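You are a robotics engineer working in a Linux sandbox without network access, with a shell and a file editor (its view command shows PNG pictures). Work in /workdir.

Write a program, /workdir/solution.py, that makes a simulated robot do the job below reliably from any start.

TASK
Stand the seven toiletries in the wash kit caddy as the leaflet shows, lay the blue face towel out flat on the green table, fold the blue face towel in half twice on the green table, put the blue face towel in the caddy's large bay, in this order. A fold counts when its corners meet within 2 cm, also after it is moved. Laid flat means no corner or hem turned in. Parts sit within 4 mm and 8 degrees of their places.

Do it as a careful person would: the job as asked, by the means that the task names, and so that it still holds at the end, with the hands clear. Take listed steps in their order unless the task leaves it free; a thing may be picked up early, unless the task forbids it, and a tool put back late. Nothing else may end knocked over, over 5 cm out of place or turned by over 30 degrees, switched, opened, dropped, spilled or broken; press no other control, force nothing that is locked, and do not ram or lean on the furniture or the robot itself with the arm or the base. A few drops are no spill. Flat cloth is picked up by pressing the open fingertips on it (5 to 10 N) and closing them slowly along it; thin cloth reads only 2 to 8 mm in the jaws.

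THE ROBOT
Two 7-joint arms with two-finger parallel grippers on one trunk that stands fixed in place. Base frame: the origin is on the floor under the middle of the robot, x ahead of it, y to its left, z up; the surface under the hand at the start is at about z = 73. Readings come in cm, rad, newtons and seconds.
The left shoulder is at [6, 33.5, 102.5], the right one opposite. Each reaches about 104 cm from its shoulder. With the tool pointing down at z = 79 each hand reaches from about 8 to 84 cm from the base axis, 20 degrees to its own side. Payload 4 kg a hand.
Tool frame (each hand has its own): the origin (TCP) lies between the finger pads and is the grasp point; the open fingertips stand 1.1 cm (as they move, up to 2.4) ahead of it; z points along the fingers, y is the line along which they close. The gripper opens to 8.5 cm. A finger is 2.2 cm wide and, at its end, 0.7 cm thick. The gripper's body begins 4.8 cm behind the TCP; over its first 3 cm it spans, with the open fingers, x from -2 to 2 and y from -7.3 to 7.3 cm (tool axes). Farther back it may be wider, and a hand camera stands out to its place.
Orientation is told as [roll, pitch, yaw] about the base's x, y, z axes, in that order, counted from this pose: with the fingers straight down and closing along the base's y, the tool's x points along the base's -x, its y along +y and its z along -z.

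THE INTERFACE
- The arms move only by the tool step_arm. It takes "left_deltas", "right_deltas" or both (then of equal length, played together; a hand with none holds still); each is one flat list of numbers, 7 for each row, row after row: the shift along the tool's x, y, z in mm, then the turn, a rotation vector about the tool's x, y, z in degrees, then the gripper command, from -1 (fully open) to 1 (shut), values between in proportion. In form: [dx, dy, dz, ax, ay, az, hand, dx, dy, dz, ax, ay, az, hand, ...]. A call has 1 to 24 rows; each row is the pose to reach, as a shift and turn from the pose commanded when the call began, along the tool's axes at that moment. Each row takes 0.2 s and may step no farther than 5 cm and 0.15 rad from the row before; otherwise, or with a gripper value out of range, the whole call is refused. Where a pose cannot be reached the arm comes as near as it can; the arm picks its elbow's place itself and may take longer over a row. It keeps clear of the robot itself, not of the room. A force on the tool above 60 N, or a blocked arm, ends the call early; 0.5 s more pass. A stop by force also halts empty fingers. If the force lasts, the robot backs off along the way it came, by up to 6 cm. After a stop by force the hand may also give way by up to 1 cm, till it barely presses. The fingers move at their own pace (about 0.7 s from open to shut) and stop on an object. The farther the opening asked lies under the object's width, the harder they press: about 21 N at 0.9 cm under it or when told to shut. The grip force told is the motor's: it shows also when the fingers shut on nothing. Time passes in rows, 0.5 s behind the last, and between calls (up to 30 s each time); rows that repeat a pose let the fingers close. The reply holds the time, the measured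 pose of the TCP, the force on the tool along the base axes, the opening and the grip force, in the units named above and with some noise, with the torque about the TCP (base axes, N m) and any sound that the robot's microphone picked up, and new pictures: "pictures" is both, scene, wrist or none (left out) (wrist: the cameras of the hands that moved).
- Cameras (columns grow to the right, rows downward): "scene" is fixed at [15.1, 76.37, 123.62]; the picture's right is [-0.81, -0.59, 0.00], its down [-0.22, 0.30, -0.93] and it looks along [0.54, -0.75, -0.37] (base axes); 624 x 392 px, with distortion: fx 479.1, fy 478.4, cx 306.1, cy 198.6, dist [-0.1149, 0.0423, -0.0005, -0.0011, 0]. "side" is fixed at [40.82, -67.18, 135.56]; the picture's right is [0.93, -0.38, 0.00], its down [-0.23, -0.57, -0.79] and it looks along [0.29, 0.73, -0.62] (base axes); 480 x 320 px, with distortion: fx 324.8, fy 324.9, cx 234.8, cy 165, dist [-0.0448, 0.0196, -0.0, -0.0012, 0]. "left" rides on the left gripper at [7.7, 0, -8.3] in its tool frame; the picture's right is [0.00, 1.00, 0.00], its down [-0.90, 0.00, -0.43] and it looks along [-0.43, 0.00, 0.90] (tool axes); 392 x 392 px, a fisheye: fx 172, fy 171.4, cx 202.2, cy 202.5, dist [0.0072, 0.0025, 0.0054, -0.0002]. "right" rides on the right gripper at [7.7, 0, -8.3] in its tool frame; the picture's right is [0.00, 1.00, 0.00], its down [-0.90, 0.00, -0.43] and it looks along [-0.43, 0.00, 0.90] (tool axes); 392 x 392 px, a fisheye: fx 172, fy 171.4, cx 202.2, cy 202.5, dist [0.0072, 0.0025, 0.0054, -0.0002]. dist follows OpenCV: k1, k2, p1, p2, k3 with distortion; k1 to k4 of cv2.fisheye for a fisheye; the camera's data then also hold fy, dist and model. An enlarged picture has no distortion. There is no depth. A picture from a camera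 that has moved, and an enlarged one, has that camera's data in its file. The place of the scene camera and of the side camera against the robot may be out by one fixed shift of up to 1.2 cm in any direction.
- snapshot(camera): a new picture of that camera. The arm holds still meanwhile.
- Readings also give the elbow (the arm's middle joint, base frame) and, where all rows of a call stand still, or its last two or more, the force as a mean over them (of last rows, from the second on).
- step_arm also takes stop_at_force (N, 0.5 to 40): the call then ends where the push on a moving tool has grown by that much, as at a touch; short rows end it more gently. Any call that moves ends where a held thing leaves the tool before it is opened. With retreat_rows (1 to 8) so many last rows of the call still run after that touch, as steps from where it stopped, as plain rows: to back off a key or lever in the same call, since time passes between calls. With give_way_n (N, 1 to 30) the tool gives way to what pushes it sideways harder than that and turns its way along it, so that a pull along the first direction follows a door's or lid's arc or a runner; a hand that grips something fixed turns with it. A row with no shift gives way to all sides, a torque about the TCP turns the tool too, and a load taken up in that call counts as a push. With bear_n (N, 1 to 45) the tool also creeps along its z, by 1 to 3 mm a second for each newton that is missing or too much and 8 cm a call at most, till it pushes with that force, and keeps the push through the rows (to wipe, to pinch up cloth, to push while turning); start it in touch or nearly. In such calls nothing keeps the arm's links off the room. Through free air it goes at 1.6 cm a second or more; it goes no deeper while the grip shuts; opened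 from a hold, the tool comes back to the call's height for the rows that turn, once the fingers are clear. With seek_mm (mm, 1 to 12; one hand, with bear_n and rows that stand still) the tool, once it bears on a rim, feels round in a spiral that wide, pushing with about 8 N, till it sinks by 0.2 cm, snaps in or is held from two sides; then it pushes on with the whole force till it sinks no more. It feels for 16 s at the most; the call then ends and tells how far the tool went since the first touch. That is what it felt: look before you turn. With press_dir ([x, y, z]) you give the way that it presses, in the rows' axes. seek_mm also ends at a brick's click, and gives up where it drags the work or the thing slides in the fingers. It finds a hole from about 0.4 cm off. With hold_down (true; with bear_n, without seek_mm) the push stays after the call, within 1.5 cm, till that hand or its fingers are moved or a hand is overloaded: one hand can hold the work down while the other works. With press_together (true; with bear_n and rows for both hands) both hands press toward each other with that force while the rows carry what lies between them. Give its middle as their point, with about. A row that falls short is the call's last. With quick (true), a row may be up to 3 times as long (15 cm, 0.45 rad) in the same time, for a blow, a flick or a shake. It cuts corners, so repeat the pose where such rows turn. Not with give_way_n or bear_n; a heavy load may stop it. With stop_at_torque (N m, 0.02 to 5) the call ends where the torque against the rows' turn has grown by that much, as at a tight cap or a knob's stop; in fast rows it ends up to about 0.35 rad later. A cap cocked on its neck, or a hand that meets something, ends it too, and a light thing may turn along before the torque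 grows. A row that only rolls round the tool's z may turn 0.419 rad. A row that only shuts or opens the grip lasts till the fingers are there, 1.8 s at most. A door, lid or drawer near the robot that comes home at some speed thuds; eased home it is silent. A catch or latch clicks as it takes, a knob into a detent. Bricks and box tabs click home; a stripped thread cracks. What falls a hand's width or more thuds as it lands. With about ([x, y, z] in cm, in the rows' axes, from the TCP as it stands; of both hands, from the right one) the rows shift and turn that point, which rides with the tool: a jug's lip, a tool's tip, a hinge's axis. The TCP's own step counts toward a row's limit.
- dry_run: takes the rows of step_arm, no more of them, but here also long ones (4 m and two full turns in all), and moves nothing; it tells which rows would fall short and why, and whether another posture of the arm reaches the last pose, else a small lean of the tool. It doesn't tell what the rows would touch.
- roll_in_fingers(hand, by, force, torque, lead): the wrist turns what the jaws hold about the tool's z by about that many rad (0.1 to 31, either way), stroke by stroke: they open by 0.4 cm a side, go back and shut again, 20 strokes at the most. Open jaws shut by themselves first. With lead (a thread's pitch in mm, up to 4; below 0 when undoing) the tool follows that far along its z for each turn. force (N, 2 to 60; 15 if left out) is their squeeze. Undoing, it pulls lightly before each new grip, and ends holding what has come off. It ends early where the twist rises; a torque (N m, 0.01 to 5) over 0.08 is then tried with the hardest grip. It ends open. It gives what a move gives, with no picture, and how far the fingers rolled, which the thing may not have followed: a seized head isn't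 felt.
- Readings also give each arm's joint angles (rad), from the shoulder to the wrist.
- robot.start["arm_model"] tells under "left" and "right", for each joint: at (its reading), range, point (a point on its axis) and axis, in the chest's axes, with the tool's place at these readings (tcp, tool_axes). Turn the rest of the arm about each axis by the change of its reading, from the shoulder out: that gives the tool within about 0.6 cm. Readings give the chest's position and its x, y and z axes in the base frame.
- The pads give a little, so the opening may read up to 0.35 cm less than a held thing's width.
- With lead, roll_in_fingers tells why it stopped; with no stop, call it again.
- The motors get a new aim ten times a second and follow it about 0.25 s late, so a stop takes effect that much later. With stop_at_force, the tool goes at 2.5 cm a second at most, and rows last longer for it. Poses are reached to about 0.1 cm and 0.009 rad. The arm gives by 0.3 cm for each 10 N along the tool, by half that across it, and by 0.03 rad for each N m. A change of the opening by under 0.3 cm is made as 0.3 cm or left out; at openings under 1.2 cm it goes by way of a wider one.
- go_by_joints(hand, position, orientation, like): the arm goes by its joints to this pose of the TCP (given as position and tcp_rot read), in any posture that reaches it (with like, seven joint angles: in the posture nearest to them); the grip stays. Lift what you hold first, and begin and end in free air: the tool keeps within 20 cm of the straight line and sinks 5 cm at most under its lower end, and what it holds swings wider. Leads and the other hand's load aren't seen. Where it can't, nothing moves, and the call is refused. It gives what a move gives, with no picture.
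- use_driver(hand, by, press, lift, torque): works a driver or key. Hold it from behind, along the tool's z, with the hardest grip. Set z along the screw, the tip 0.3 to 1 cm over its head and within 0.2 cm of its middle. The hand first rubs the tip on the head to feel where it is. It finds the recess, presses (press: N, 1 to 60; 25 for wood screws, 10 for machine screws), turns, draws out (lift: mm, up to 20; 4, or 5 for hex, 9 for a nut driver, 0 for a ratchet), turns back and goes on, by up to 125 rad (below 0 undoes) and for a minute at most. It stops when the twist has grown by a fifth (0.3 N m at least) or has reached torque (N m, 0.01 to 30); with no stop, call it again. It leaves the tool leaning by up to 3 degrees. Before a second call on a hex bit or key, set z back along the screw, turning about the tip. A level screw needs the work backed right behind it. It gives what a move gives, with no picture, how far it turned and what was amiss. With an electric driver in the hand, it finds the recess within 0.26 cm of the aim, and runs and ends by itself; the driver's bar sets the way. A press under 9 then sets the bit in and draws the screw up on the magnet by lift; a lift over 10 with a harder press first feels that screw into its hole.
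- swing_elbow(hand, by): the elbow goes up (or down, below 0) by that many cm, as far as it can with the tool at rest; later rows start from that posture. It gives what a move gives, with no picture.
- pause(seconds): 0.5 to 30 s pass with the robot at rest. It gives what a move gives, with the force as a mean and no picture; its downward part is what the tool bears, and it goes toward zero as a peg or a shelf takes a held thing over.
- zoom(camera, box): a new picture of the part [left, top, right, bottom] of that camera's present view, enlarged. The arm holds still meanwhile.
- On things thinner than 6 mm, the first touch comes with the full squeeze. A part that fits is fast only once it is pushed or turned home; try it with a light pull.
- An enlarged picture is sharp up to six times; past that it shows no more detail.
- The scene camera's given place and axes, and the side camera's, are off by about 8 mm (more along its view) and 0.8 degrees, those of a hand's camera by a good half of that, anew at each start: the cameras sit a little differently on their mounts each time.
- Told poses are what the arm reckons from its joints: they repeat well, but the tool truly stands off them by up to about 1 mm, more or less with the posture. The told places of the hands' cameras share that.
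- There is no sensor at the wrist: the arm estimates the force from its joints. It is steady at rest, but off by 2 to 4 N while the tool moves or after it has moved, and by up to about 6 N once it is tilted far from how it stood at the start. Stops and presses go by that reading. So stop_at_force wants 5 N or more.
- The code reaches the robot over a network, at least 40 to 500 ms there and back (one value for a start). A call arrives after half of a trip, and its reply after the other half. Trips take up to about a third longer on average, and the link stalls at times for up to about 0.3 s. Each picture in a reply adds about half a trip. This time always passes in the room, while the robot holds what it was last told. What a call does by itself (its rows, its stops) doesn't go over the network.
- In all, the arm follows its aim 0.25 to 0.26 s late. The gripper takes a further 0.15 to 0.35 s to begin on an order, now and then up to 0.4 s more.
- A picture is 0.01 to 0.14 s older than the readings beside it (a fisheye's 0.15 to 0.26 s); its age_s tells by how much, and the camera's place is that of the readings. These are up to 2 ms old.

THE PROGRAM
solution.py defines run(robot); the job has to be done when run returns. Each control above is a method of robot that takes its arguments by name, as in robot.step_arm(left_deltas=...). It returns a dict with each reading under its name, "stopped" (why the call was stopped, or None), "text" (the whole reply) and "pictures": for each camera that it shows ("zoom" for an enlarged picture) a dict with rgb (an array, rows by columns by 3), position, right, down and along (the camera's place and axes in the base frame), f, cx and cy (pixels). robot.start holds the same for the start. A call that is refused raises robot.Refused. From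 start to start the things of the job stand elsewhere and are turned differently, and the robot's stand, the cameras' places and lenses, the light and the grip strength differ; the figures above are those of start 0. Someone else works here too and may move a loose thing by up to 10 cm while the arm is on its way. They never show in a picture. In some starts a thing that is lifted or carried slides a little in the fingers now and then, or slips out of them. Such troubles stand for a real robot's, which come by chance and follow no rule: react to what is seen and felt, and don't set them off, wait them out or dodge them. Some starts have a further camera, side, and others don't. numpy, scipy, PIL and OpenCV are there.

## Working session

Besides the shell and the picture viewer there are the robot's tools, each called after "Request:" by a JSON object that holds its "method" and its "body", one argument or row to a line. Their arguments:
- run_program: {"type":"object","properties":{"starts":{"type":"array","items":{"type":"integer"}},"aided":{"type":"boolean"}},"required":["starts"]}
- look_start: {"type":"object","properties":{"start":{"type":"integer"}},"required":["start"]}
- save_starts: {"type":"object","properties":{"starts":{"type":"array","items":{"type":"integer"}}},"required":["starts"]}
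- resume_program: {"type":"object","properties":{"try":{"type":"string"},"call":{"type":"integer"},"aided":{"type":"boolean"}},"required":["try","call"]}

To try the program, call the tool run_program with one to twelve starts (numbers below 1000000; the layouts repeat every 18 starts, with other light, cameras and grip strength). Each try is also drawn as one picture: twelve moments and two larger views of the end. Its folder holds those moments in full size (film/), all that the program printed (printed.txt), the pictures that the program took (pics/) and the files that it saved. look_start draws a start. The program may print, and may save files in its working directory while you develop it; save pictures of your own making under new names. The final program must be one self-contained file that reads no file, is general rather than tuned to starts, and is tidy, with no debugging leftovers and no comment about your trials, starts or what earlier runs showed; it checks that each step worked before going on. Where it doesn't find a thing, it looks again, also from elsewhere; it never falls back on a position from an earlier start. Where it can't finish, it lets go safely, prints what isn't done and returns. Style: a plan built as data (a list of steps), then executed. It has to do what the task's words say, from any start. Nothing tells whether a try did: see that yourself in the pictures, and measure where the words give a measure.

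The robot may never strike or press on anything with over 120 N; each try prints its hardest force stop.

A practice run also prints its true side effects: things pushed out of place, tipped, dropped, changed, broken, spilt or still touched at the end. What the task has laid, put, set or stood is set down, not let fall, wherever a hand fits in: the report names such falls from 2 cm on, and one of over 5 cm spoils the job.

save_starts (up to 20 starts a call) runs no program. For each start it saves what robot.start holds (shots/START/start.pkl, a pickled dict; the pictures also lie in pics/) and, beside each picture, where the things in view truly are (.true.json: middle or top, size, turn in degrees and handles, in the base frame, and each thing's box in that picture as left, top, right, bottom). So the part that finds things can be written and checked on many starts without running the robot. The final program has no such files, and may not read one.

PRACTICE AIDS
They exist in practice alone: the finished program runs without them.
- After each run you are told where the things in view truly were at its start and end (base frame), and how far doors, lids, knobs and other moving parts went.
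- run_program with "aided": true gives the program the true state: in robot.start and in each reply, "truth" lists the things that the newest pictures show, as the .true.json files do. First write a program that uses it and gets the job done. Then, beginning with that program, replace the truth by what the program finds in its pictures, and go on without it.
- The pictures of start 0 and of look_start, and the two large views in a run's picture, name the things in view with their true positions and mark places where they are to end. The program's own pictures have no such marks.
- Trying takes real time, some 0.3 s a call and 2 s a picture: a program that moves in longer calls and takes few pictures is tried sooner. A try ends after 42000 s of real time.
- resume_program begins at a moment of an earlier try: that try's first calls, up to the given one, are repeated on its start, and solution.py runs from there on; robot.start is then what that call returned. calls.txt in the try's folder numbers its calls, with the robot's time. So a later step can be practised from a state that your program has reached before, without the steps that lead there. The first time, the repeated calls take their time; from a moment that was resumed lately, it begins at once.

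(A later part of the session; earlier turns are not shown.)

View /workdir/dev/m0.png

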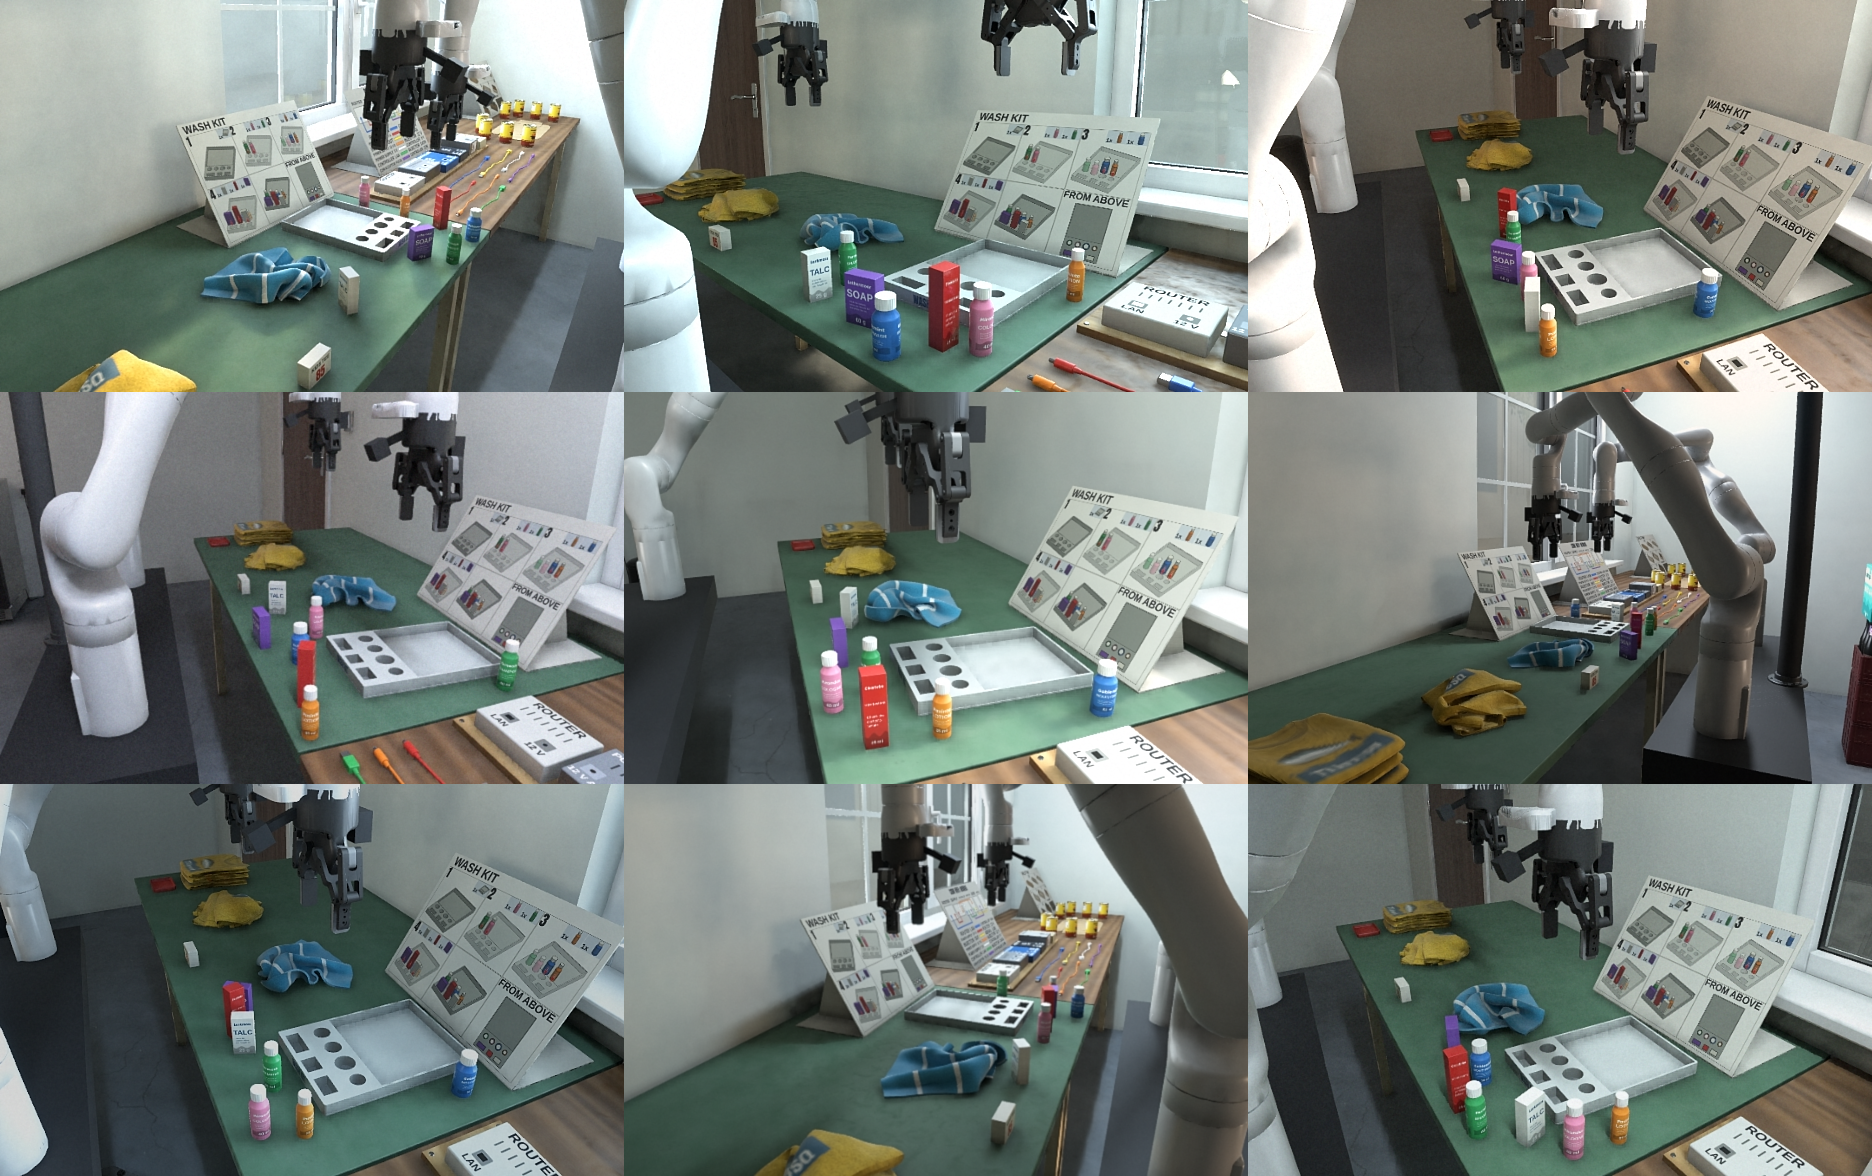

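View /workdir/dev/m1.png

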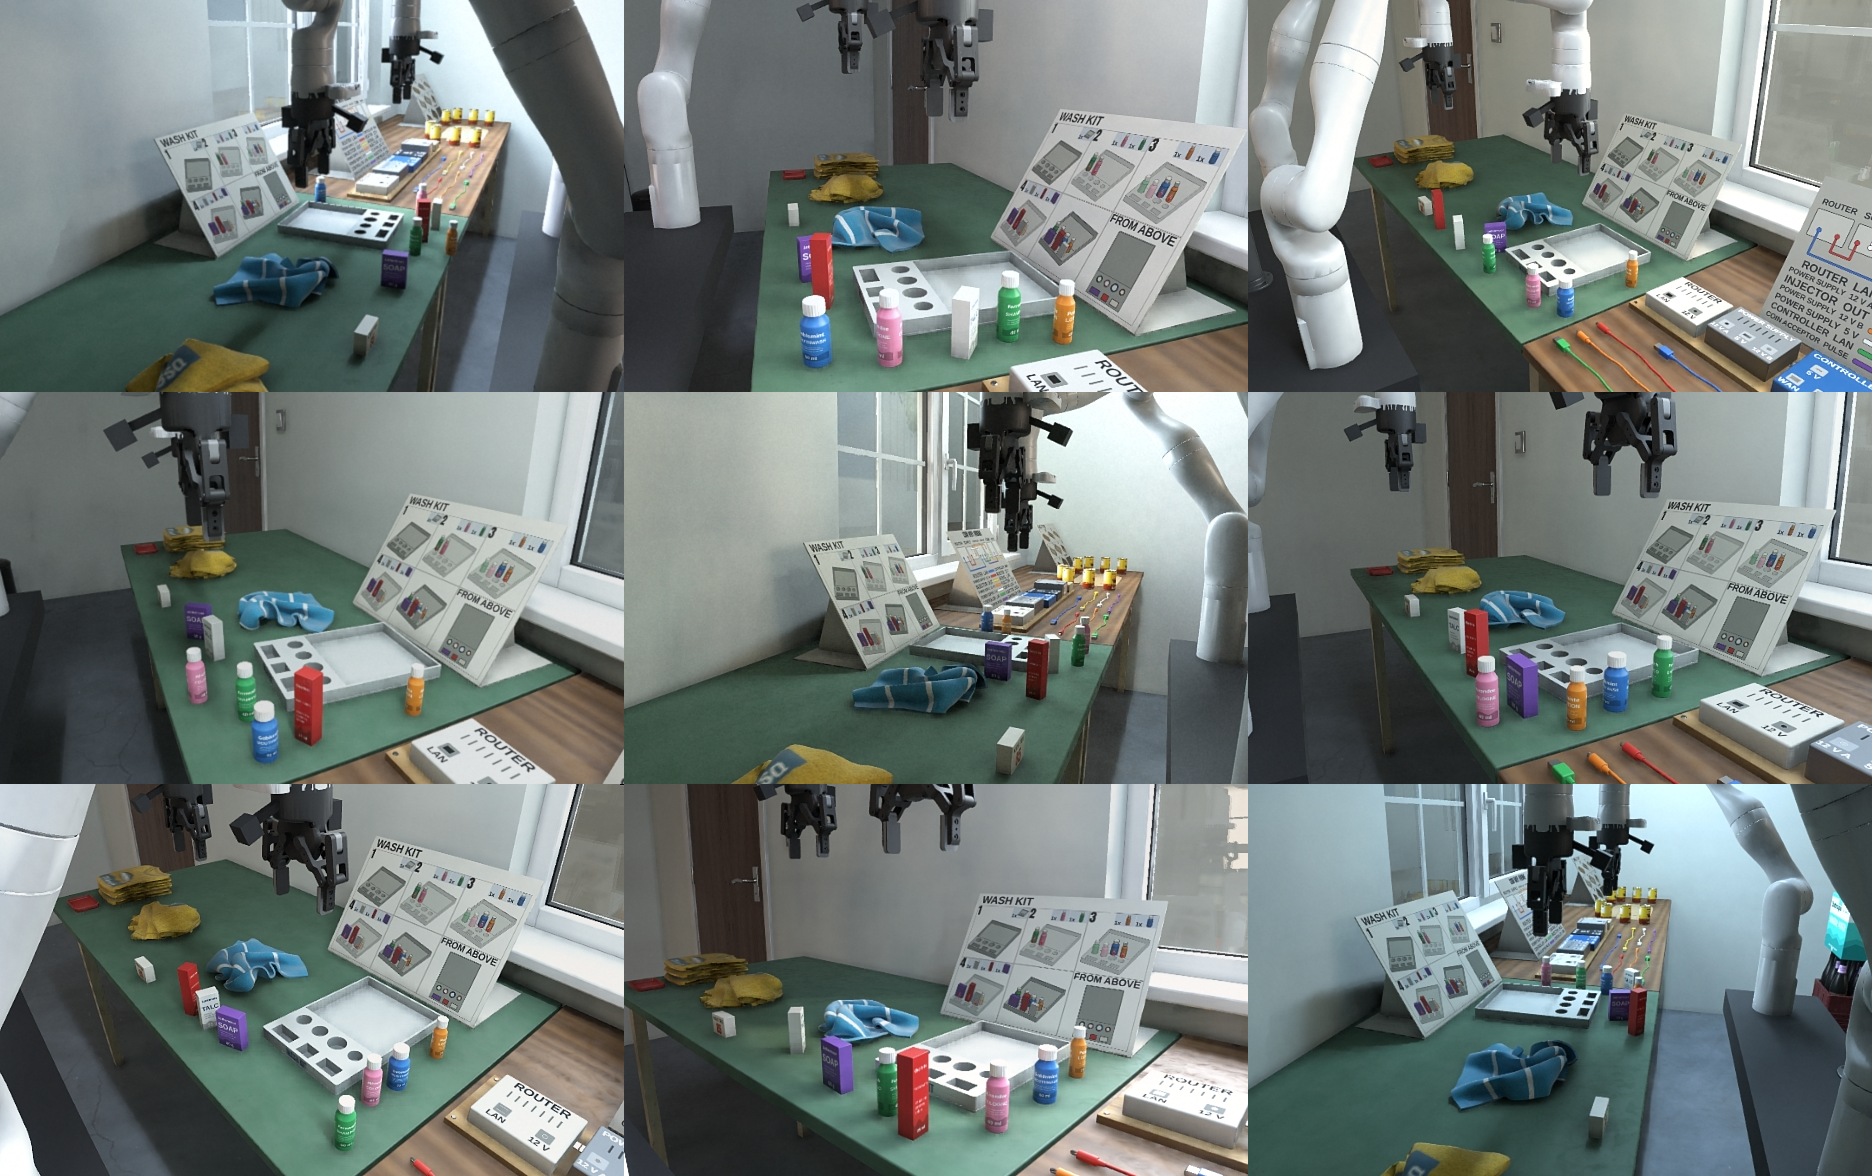

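```bash
cd /workdir; cat > dev/summ.py <<'E'
import pickle,json,glob
import numpy as np
def truth(s):
    T={}
    for f in glob.glob(f'shots/{s}/pics/*.true.json'):
        for t in json.load(open(f))['things']: T[t['name']]=t
    return T
if __name__=='__main__':
  for s in range(18):
    T=truth(s)
    st=pickle.load(open(f'shots/{s}/start.pkl','rb'))
    g=T['green table']['top'];c=T['wash kit caddy']
    print(s,len(st['pictures']),'tab',g[:2],'caddy',c['centre'][:2],c['yaw'],'towel',T['blue face towel']['centre'][:2],T['blue face towel']['lies_open'],[ (n,t['centre'][:2]) for n,t in T.items() if n in('price block','yellow t-shirt','wash kit leaflet')])
    print('    ',' '.join(f"{n[:4]}({T[n]['centre'][0]},{T[n]['centre'][1]})" for n in sorted(T) if 'bottle' in n or 'box' in n))
    print('    ',T['blue face towel']['own_corners'])
E
python3 dev/summ.py
cat > solution.py <<'E'
import numpy as np, cv2
def run(robot):
    for k,p in robot.start['pictures'].items(): print(k)
    r=robot.zoom(camera='scene',box=[300,100,540,290]); print(r['text'])
    print({a:(b if a!='rgb' else b.shape) for a,b in r['pictures']['zoom'].items()})
    r=robot.zoom(camera='scene',box=[420,190,520,290])
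    r=robot.zoom(camera='scene',box=[330,110,440,180])
    r=robot.zoom(camera='scene',box=[430,110,540,190])
    r=robot.zoom(camera='scene',box=[310,170,450,250])
    r=robot.zoom(camera='scene',box=[160,220,480,370])
    r=robot.zoom(camera='right',box=[130,130,330,330])
    print({a:(b if a!='rgb' else b.shape) for a,b in r['pictures']['zoom'].items()})
    r=robot.zoom(camera='left',box=[130,130,270,270])
    r=robot.zoom(camera='left',box=[0,0,392,392])
    print({a:(b if a!='rgb' else b.shape) for a,b in r['pictures']['zoom'].items()})
    print(r.keys())
    print([m for m in dir(robot) if not m.startswith('_')])
E
```

```text
0 4 tab [74.7, 32.0] caddy [68.3, -17.0] -90.0 towel [67.7, 12.7] 0.44 [('price block', [46.2, 30.0])]
     colo(73.1,-32.0) loti(61.0,-31.9) mout(41.9,-29.4) sham(42.0,-16.0) soap(48.8,-13.9) talc(51.5,11.9) toot(50.9,-31.6)
     [[66.6, 15.3, 73.3], [58.6, 10.3, 76.1], [74.8, 0.6, 73.3], [75.7, 25.5, 73.6]]
1 4 tab [64.7, 27.0] caddy [58.5, -25.0] -88.0 towel [56.9, 11.9] 0.41 [('price block', [36.2, 25.0])]
     colo(40.9,-37.6) loti(62.6,-39.0) mout(32.7,-29.9) sham(43.1,-8.9) soap(36.2,-21.7) talc(36.3,-10.1) toot(39.1,-33.3)
     [[56.1, 13.5, 73.3], [47.5, 7.4, 75.3], [64.4, 0.3, 73.3], [64.8, 24.4, 73.5]]
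2 4 tab [64.7, 32.0] caddy [57.4, -16.0] -89.0 towel [53.6, 15.2] 0.44 [('price block', [36.2, 30.0])]
     colo(39.0,-16.7) loti(37.6,-29.9) mout(64.3,-30.3) sham(40.8,-1.1) soap(37.1,-9.7) talc(37.5,-23.3) toot(41.5,5.9)
     [[52.5, 16.9, 73.3], [43.3, 11.5, 75.1], [60.1, 2.4, 73.3], [63.2, 27.4, 73.5]]
3 4 tab [64.7, 22.0] caddy [58.4, -29.1] -93.0 towel [59.9, 7.0] 0.46 [('price block', [36.2, 20.0])]
     colo(44.8,-13.1) loti(32.4,-44.2) mout(38.1,-22.8) sham(68.4,-43.4) soap(33.1,-13.0) talc(40.7,2.2) toot(34.6,-36.3)
     [[59.0, 8.7, 73.3], [49.3, 3.5, 74.7], [66.5, -6.6, 73.3], [70.2, 18.6, 73.5]]
4 4 tab [69.7, 22.0] caddy [63.4, -25.8] -93.0 towel [59.4, 6.2] 0.43 []
     colo(38.0,-29.1) loti(50.5,-39.9) mout(73.7,-42.8) sham(44.3,-26.0) soap(41.3,-14.3) talc(46.0,1.6) toot(41.9,-38.9)
     [[58.2, 8.5, 73.3], [49.3, 1.5, 76.8], [62.3, -6.4, 73.3], [70.0, 17.3, 73.5]]
5 4 tab [64.7, 22.0] caddy [58.3, -27.0] -90.0 towel [52.0, 4.5] 0.43 [('price block', [36.2, 20.0]), ('wash kit leaflet', [84.8, -23.7])]
     colo(44.3,-41.9) loti(37.2,-41.5) mout(67.0,-42.8) sham(36.6,-33.6) soap(35.0,-5.3) talc(50.7,-42.9) toot(36.0,-16.1)
     [[51.5, 6.2, 73.3], [43.2, 0.3, 75.7], [60.4, -6.6, 73.3], [57.8, 18.4, 73.5]]
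6 4 tab [69.7, 17.0] caddy [63.3, -32.0] -90.0 towel [61.6, 0.7] 0.45 [('price block', [41.2, 15.0]), ('yellow t-shirt', [56.9, 38.0])]
     colo(39.4,-41.2) loti(45.2,-43.7) mout(71.7,-45.8) sham(44.3,-32.8) soap(45.2,-11.3) talc(43.0,-21.8) toot(43.0,-17.0)
     [[60.7, 2.2, 73.3], [52.3, -3.7, 75.3], [69.8, -10.9, 73.3], [69.3, 14.8, 73.5]]
7 4 tab [59.7, 27.0] caddy [53.3, -22.0] -90.0 towel [45.9, 9.2] 0.44 [('price block', [31.2, 25.0])]
     colo(32.7,-12.3) loti(35.6,-37.4) mout(27.9,-31.3) sham(49.2,-36.3) soap(34.1,-29.9) talc(33.1,7.1) toot(33.5,-18.9)
     [[44.8, 10.5, 73.4], [36.7, 3.6, 75.1], [54.8, -1.8, 73.3], [52.9, 23.4, 73.5]]
8 4 tab [64.7, 22.0] caddy [59.0, -26.5] -93.0 towel [50.4, 1.6] 0.41 [('price block', [36.2, 20.0])]
     colo(43.6,-41.6) loti(50.6,-42.6) mout(39.4,-19.7) sham(33.8,-31.2) soap(38.1,-9.8) talc(40.1,-35.9) toot(33.8,-24.3)
     [[49.8, 4.4, 73.4], [40.3, -5.2, 75.8], [52.6, -10.2, 73.3], [60.4, 12.4, 73.3]]
9 4 tab [64.7, 32.0] caddy [59.0, -15.4] -87.0 towel [57.4, 18.4] 0.4 [('price block', [36.2, 30.0]), ('yellow t-shirt', [51.9, 53.0])]
     colo(42.7,-34.1) loti(30.2,-11.2) mout(72.5,-31.2) sham(37.7,-7.4) soap(37.9,8.8) talc(36.6,-25.3) toot(38.2,-15.6)
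     [[56.3, 20.0, 73.3], [48.0, 13.5, 74.6], [66.3, 7.0, 73.3], [65.1, 30.9, 73.4]]
10 4 tab [59.7, 32.0] caddy [53.5, -16.2] -91.0 towel [46.7, 16.0] 0.41 [('wash kit leaflet', [80.1, -13.9]), ('price block', [31.2, 30.0])]
     colo(40.2,-31.0) loti(61.9,-32.8) mout(32.1,-28.6) sham(55.6,-30.0) soap(33.7,-3.9) talc(49.3,-31.2) toot(34.2,-14.1)
     [[46.6, 18.9, 73.3], [35.7, 9.8, 75.3], [48.3, 3.9, 73.3], [57.1, 25.3, 73.3]]
11 4 tab [69.7, 22.0] caddy [61.2, -27.8] -91.0 towel [63.6, 0.5] 0.41 [('price block', [41.2, 20.0])]
     colo(43.1,-37.7) loti(64.1,-43.2) mout(46.6,-43.7) sham(41.6,-20.9) soap(47.3,-13.2) talc(40.9,-5.8) toot(40.8,7.6)
     [[62.7, 2.5, 73.3], [53.7, -3.5, 75.1], [70.8, -11.8, 73.3], [72.8, 12.2, 73.3]]
12 4 tab [74.7, 27.0] caddy [70.7, -20.6] -95.0 towel [68.5, 6.0] 0.43 [('price block', [46.2, 25.0])]
     colo(44.5,-20.1) loti(73.1,-37.5) mout(49.6,-36.7) sham(50.1,-27.7) soap(50.0,2.0) talc(50.7,-7.1) toot(56.2,-35.9)
     [[67.3, 8.1, 73.3], [59.0, 3.1, 74.2], [73.2, -7.2, 73.3], [79.7, 16.7, 73.5]]
13 4 tab [64.7, 32.0] caddy [58.3, -17.0] -90.0 towel [56.7, 13.3] 0.41 [('price block', [36.2, 30.0]), ('wash kit leaflet', [85.4, -12.8])]
     colo(35.9,-27.2) loti(56.6,-31.7) mout(63.0,-34.3) sham(35.5,-17.2) soap(48.7,-1.4) talc(40.0,-10.5) toot(39.1,5.0)
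     [[55.7, 14.7, 73.3], [47.4, 8.4, 74.5], [65.0, 1.4, 73.3], [65.0, 25.3, 73.6]]
14 4 tab [69.7, 17.0] caddy [62.3, -31.4] -84.0 towel [61.1, 1.4] 0.42 [('price block', [41.2, 15.0])]
     colo(37.8,-42.1) loti(47.2,-48.5) mout(54.7,-46.5) sham(63.0,-46.4) soap(43.2,-40.9) talc(43.3,-14.2) toot(42.2,-26.6)
     [[60.8, 4.1, 73.3], [50.3, -5.6, 75.0], [62.6, -10.8, 73.3], [71.9, 11.3, 73.3]]
15 4 tab [69.7, 27.0] caddy [63.6, -19.8] -90.0 towel [60.7, 12.1] 0.44 [('price block', [41.2, 25.0]), ('yellow t-shirt', [56.9, 48.0])]
     colo(53.1,-33.8) loti(69.9,-34.0) mout(58.9,-34.1) sham(44.2,-37.2) soap(44.1,-8.4) talc(43.9,-0.5) toot(43.3,5.6)
     [[59.9, 13.9, 73.3], [51.7, 7.4, 75.4], [69.7, 1.1, 73.3], [66.8, 26.3, 73.6]]
16 4 tab [69.7, 22.0] caddy [63.7, -26.0] -89.0 towel [62.4, 3.3] 0.42 [('price block', [41.2, 20.0])]
     colo(48.6,-40.3) loti(70.3,-40.3) mout(59.6,-40.8) sham(42.2,-27.5) soap(42.3,-16.4) talc(46.6,1.3) toot(40.8,-33.6)
     [[61.7, 6.0, 73.3], [52.0, -4.2, 75.0], [64.9, -8.7, 73.3], [72.3, 14.2, 73.3]]
17 4 tab [69.7, 27.0] caddy [63.8, -21.6] -90.0 towel [57.6, 12.8] 0.42 [('price block', [41.2, 25.0]), ('yellow t-shirt', [56.9, 48.0])]
     colo(67.0,-38.2) loti(40.0,-28.8) mout(49.2,-36.7) sham(56.5,-36.6) soap(43.5,-19.6) talc(42.3,-36.1) toot(38.7,-12.3)
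     [[56.6, 14.1, 73.3], [48.4, 7.2, 75.2], [66.1, 1.6, 73.3], [64.0, 26.6, 73.4]]
```

Request:
{"method": "run_program", "body": {
  "starts": [1],
  "aided": true
}}

```text
start 1: the program ran to its end; ended at 5 s after 9 calls; force stops 0; side effects: none; picture: runs/002_start1/film.png
truly, at the start (base frame, cm): wash kit caddy middle [58.5, -25.0, 74.2], turned -88.0 degrees; shampoo bottle middle [43.1, -8.9, 77.4], turned 22.0 degrees; cologne bottle middle [40.9, -37.6, 77.4], turned -180.0 degrees; mouthwash bottle middle [32.7, -29.9, 76.9], turned 74.0 degrees; lotion bottle middle [62.6, -39.0, 77.0], turned -101.0 degrees; soap box middle [36.2, -21.7, 76.6], turned 105.0 degrees; toothpaste box middle [39.1, -33.3, 78.2], turned 0.0 degrees; talc box middle [36.3, -10.1, 76.8], turned 173.0 degrees; blue face towel middle [56.9, 11.9, 74.8], its own corners [[56.1, 13.5, 73.3], [47.5, 7.4, 75.3], [64.4, 0.3, 73.3], [64.8, 24.4, 73.5]], 41% lying open; green table top [64.7, 27.0, 73.0], turned -90.0 degrees; caddy's large bay top [63.3, -24.8, 73.4], turned -88.0 degrees; price block middle [36.2, 25.0, 75.0], turned -90.0 degrees; red plug middle [44.2, -47.2, 73.5], turned 0.0 degrees; orange plug middle [39.6, -47.2, 73.5], turned 0.0 degrees; green plug middle [35.2, -47.1, 73.6], turned 0.0 degrees; blue plug middle [48.7, -58.6, 73.6], turned 0.0 degrees
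truly, at the end (base frame, cm): wash kit caddy middle [58.5, -25.0, 74.2], turned -88.0 degrees; shampoo bottle middle [43.1, -8.9, 77.4], turned 22.0 degrees; cologne bottle middle [40.9, -37.6, 77.4], turned -180.0 degrees; mouthwash bottle middle [32.7, -29.9, 76.9], turned 74.0 degrees; lotion bottle middle [62.6, -39.0, 77.0], turned -101.0 degrees; soap box middle [36.2, -21.7, 76.6], turned 105.0 degrees; toothpaste box middle [39.1, -33.3, 78.2], turned 0.0 degrees; talc box middle [36.3, -10.1, 76.8], turned 173.0 degrees; blue face towel middle [56.9, 11.9, 74.8], its own corners [[56.1, 13.5, 73.3], [47.5, 7.4, 75.3], [64.4, 0.3, 73.3], [64.8, 24.4, 73.5]], 41% lying open; green table top [64.7, 27.0, 73.0], turned -90.0 degrees; caddy's large bay top [63.3, -24.8, 73.4], turned -88.0 degrees; price block middle [36.2, 25.0, 75.0], turned -90.0 degrees; red plug middle [44.2, -47.2, 73.5], turned 0.0 degrees; orange plug middle [39.6, -47.2, 73.5], turned 0.0 degrees; green plug middle [35.2, -47.1, 73.6], turned 0.0 degrees; blue plug middle [48.7, -58.6, 73.6], turned 0.0 degrees
scene
right
left
side
1.98 times; it has an f, cx and cy of its own
{'position': array([ -0.74, -67.42, 103.59]), 'right': array([ 0.6869, -0.7268,  0.    ]), 'down': array([-0.1614, -0.1525, -0.975 ]), 'along': array([ 0.7086,  0.6697, -0.222 ]), 'f': 946.9, 'cx': 79.1, 'cy': 201.3, 'age_s': 0.026, 'rgb': (388, 624, 3)}
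{'position': array([ 43.41, -36.99, 115.4 ]), 'right': array([7.e-04, 1.e+00, 7.e-04]), 'down': array([ 0.9024, -0.001 ,  0.431 ]), 'along': array([ 4.310e-01,  3.000e-04, -9.024e-01]), 'f': 224.1, 'cx': 125.1, 'cy': 125.5, 'age_s': 0.205, 'rgb': (392, 392, 3)}
{'position': array([ 44.12,  16.18, 110.48]), 'right': array([0.0027, 1.    , 0.0015]), 'down': array([ 0.9032, -0.003 ,  0.4294]), 'along': array([ 4.294e-01,  3.000e-04, -9.032e-01]), 'f': 91.4, 'cx': 195.8, 'cy': 195.8, 'age_s': 0.241, 'rgb': (392, 392, 3)}
dict_keys(['stopped', 'text', '0.53 times; it has an f, cx and cy of its own', 'truth', 'pictures'])
['Refused', 'start']
```

```bash
cd /workdir; ls -R runs/002_start1; cat runs/002_start1/calls.txt; python3 - <<'E'
import cv2,numpy as np,glob
fs=sorted(glob.glob('runs/002_start1/pics/*zoom*.png'))
ims=[cv2.imread(f) for f in fs]
print([i.shape for i in ims])
def pad(i,h=400,w=624):
    o=np.zeros((h,w,3),np.uint8); i=i[:h,:w]; o[:i.shape[0],:i.shape[1]]=i; return o
ims=[pad(i) for i in ims]
cv2.imwrite('dev/a.png',np.vstack([np.hstack(ims[3*r:3*r+3]) for r in range(3)]))
E
```

```text
runs/002_start1:
calls.txt
film
film.png
pics
printed.txt
solution.py

runs/002_start1/film:
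00_0s.png
01_0s.png
02_0s.png
03_0s.png
04_0s.png
05_0s.png
06_5s.png
07_5s.png
08_5s.png
09_5s.png
10_5s.png
11_5s.png

runs/002_start1/pics:
000_left.json
000_left.png
000_right.json
000_right.png
000_scene.json
000_scene.png
000_side.json
000_side.png
001_zoom.json
001_zoom.png
002_zoom.json
002_zoom.png
003_zoom.json
003_zoom.png
004_zoom.json
004_zoom.png
005_zoom.json
005_zoom.png
006_zoom.json
006_zoom.png
007_zoom.json
007_zoom.png
008_zoom.json
008_zoom.png
009_zoom.json
009_zoom.png
1 0.2 s zoom
2 0.8 s zoom
3 1.3 s zoom
4 1.8 s zoom
5 2.5 s zoom
6 3.1 s zoom
7 3.6 s zoom
8 4.2 s zoom
9 4.7 s zoom
[(388, 624, 3), (388, 624, 3), (388, 624, 3), (388, 624, 3), (388, 624, 3), (388, 624, 3), (392, 392, 3), (392, 392, 3), (392, 392, 3)]
```

View /workdir/dev/a.png

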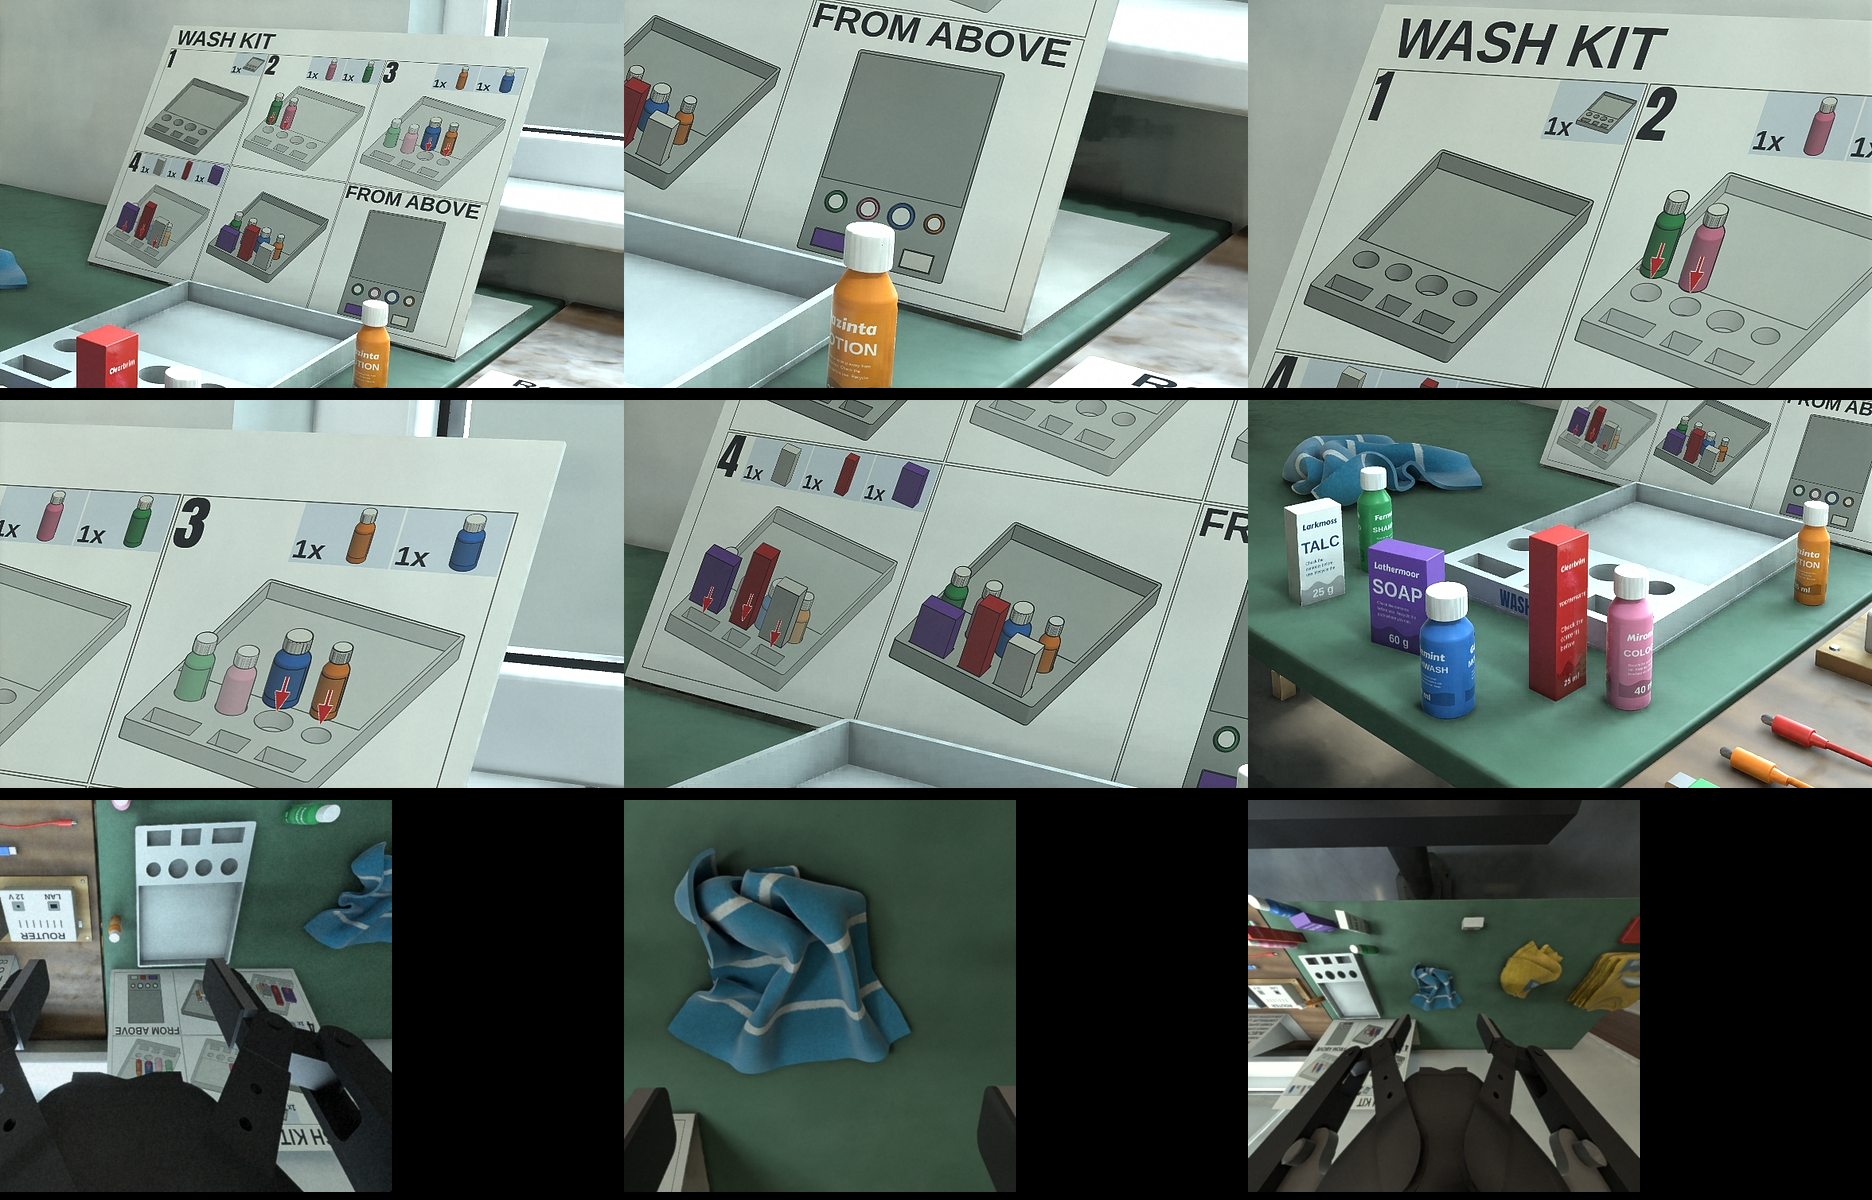

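```bash
cd /workdir
cat > dev/lib0.py <<'E'
import numpy as np, cv2, time, pickle
from scipy.spatial.transform import Rotation as Rot
np.set_printoptions(precision=2, suppress=True, linewidth=200)
R0=np.diag([-1.,1.,-1.])
def R_of(p): return (Rot.from_rotvec([p[3],p[4],0])*Rot.from_rotvec([0,0,p[5]])).as_matrix()@R0
def P(x,y,z,yaw=0,tx=0,ty=0): return np.array([x,y,z,np.radians(tx),np.radians(ty),np.radians(yaw)],float)
def gcmd(w): return float(np.clip(1-2*w/8.5,-1,1))
class Bot:
    def __init__(s,robot):
        s.r=robot; s.pose={}; s.R={}; s.grip={}; s.last=robot.start; s.truth={}
        for h in('left','right'):
            q7=robot.start[h+'_joint angles'][6]
            guess=(q7-2.4)*(1 if h=='right' else -1)
            s.pose[h]=np.array([0,0,0,0,0,guess]); 
            w=robot.start[h+'_grip_width']; s.grip[h]=w if robot.start[h+'_grip_force']<5 else 0
        s.take(robot.start)
    def take(s,r,expect={}):
        for t in r.get('truth',[]) or []: s.truth[t['name']]=t
        if 'left_position' not in r and 'right_position' not in r: return r
        s.last={**s.last,**r}
        for h in('left','right'):
            if h+'_position' not in r: continue
            R=Rot.from_euler('xyz',r[h+'_tcp_rot']).as_matrix(); s.R[h]=R@R0
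            z=R[:,2]; ax=np.cross([0,0,1],z); n=np.linalg.norm(ax); tv=ax/n*np.arctan2(n,z[2]) if n>1e-9 else np.zeros(3)
            Y=Rot.from_rotvec(-tv).as_matrix()@R; yaw=np.arctan2(Y[1,0],Y[0,0])
            ref=expect.get(h,s.pose[h])[5]; yaw+=2*np.pi*np.round((ref-yaw)/(2*np.pi))
            s.pose[h]=np.array([*r[h+'_position'],tv[0],tv[1],yaw])
        return r
    def rows(s,paths,**kw):
        """paths: hand -> array n x 7 (pose, width)"""
        n=len(next(iter(paths.values()))); i=0
        while i<n:
            m=min(24,n-i); args={}
            for h,pa in paths.items():
                while m>1 and abs(pa[i+m-1][5]-s.pose[h][5])>2.9: m-=1
            for h,pa in paths.items():
                out=[]
                for p in pa[i:i+m]:
                    d=s.R[h].T@(p[:3]-s.pose[h][:3])*10
                    a=Rot.from_matrix(s.R[h].T@R_of(p)).as_rotvec(degrees=True)
                    out+=[*map(float,d),*map(float,a),gcmd(p[6])]
                args[h+'_deltas']=out; s.grip[h]=pa[i+m-1][6]
            r=s.take(s.r.step_arm(**args,**kw),{h:pa[i+m-1] for h,pa in paths.items()})
            if r['stopped']: print('  stopped:',r['stopped']); return r
            i+=m
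        return r
    def go(s,left=None,right=None,w=None,step=4.0,n=None,**kw):
        """straight legs through waypoints"""
        tg={h:np.atleast_2d(v) for h,v in(('left',left),('right',right)) if v is not None}
        cur={h:np.r_[s.pose[h],s.grip[h]] for h in tg}; paths={h:[] for h in tg}
        for k in range(len(next(iter(tg.values())))):
            nx={h:(tg[h][k] if len(tg[h][k])==7 else np.r_[tg[h][k],s.grip[h] if w is None else w]) for h in tg}
            m=n or max(1,*[int(np.ceil(max(np.linalg.norm(nx[h][:3]-cur[h][:3])/step,np.linalg.norm(nx[h][3:6]-cur[h][3:6])/0.14))) for h in tg])
            for h in tg: paths[h]+=[cur[h]+(nx[h]-cur[h])*(j+1)/m for j in range(m)]
            cur=nx
        return s.rows({h:np.array(p) for h,p in paths.items()},**kw)
    def show(s,tag=''):
        L=s.last
        print(f"[{tag}] t={L['t']}",*[f"\n    {h[0]} {s.pose[h][:3]} {np.degrees(s.pose[h][3:])} F{np.array(L[h+'_contact_force'])} w{L[h+'_grip_width']} g{L[h+'_grip_force']} q{np.array(L[h+'_joint angles'])}" for h in('left','right')])
    def towel(s,tag=''):
        t=s.truth.get('blue face towel')
        if t:
            c=np.array(t['own_corners']); print(f'  towel[{tag}]',t['own_corners'],'open',t['lies_open'],'top',t['top_z'],'sides',np.linalg.norm(c-np.roll(c,-1,0),axis=1))
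    def proj(s,pic,X):
        d=np.atleast_2d(X)-pic['position']; x=d@pic['right']; y=d@pic['down']; z=d@pic['along']
        if pic.get('model')=='fisheye':
            r=np.hypot(x,y)+1e-9; th=np.arctan2(r,z); k=pic['dist']; t2=th*th
            td=th*(1+t2*(k[0]+t2*(k[1]+t2*(k[2]+t2*k[3])))); a,b=td*x/r,td*y/r
        else:
            a,b=x/z,y/z
            if pic.get('model')=='radial':
                k=pic['dist']; r2=a*a+b*b; g=1+k[0]*r2+k[1]*r2*r2; a,b=a*g,b*g
        return np.c_[pic['f']*a+pic['cx'],pic.get('fy',pic['f'])*b+pic['cy']]
    def cam(s,c):
        if not hasattr(s,'cams'): s.cams=dict(s.r.start['pictures'])
        if c not in s.cams: s.cams[c]=s.take(s.r.snapshot(camera=c))['pictures'][c]
        p=dict(s.cams[c])
        if c in('left','right'):
            R=s.R[c]; p['position']=s.pose[c][:3]+R@[7.72,0,-8.35]; p['right']=R@[0,1,0]; p['down']=R@[-.902,0,-.432]; p['along']=R@[-.432,0,.902]
        return p
    def peek(s,c,X,rad):
        p=s.cam(c); X=np.array(X,float); u=s.proj(p,X)[0]; hw=rad/np.linalg.norm(X-p['position'])*p['f']
        H,W=p['rgb'].shape[:2]
        box=[int(max(0,u[0]-hw)),int(max(0,u[1]-hw)),int(min(W,u[0]+hw)),int(min(H,u[1]+hw))]
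        try: return s.take(s.r.zoom(camera=c,box=box))['pictures']['zoom']
        except s.r.Refused as e: print('zoom refused',box,e)
E
cat > dev/mont.py <<'E'
import cv2,numpy as np,glob,sys,os
# usage: mont.py [run|last] [pattern] [cols] [cell w] [first:last]
run=sys.argv[1]
if run=='last': run=sorted(glob.glob('/workdir/runs/*'))[-1]
elif not os.path.isdir(run): run=sorted(glob.glob(f'/workdir/runs/{run}*'))[-1]
pat=sys.argv[2] if len(sys.argv)>2 else 'pics/*zoom*.png'
cols=int(sys.argv[3]) if len(sys.argv)>3 else 4
W=int(sys.argv[4]) if len(sys.argv)>4 else 392
fs=sorted(glob.glob(run+'/'+pat))
if len(sys.argv)>5:
    if ':' in sys.argv[5]: fs=fs[slice(*[int(x) if x else None for x in sys.argv[5].split(':')])]
    else: fs=[fs[int(i)] for i in sys.argv[5].split(',')]
cells=[]
for f in fs:
    i=cv2.imread(f); h,w=i.shape[:2]
    if (h,w)==(388,624) and os.environ.get('SQ','1')=='1': i=i[:,118:506]; w=388
    i=cv2.resize(i,(W,int(h*W/w)),interpolation=cv2.INTER_AREA); cv2.putText(i,os.path.basename(f)[:-4],(3,13),0,.45,(0,255,255),1); cells.append(i)
H=max(c.shape[0] for c in cells); rows=-(-len(cells)//cols)
o=np.zeros((rows*H,cols*W,3),np.uint8)
for k,c in enumerate(cells): o[k//cols*H:k//cols*H+c.shape[0],k%cols*W:k%cols*W+W]=c
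cv2.imwrite('/workdir/dev/a.png',o); print(run,len(fs),o.shape)
E
cat > dev/e1.py <<'E'
def run(robot):
    b=Bot(robot); b.show('start'); b.towel()
    # touch heights against opening
    for w in(8.5,6,4,2,0):
        b.go(left=P(45,30,78),w=w); b.go(left=P(45,30,78),w=w,n=3); b.show('above')
        r=b.go(left=P(45,30,73),step=.3,stop_at_force=6); b.show(f'touch {w}')
    print(r['text'])
    c=np.array(b.truth['blue face towel']['own_corners'])
    cr,cl=c[2],c[3]
    pl=cl[:2]+[-2,-2]; pr=cr[:2]+[-2,2]
    b.go(left=P(45,30,85),w=5)
    b.go(right=P(50,-20,100),w=5)
    b.go(left=P(*pl,85),right=P(*pr,95),w=5)
    b.go(left=P(*pl,78),right=P(*pr,78),w=5); b.show('over')
    b.peek('left',[*pl,73.5],7); b.peek('right',[*pr,73.5],7)
    for h,p in(('left',pl),('right',pr)):
        b.go(**{h:P(*p,73.5)},step=.4,stop_at_force=6); b.show('touch')
        r=b.go(**{h:b.pose[h]},w=0,n=12,bear_n=7); b.show('shut'); print(r['text'][-300:])
        b.peek(h,[*p,73.5],7)
    b.go(left=P(*pl,82),right=P(*pr,82),step=1.5); b.show('lift')
    b.peek('left',[*pl,80],7); b.peek('right',[*pr,80],7); b.peek('scene',[*pr,80],10); b.towel()
    b.go(left=P(58,25,110),right=P(58,-1,110),step=2.5); b.show('hang')
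    b.peek('scene',[58,12,92],25); b.peek('side',[58,12,92],25); b.towel()
E
cat > dev/mk.sh <<'E'
#!/bin/bash
cd /workdir; cat "$@" > solution.py; python3 -m py_compile solution.py; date
E
chmod +x dev/mk.sh; dev/mk.sh dev/lib0.py dev/e1.py
```

```text
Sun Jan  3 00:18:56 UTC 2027
```

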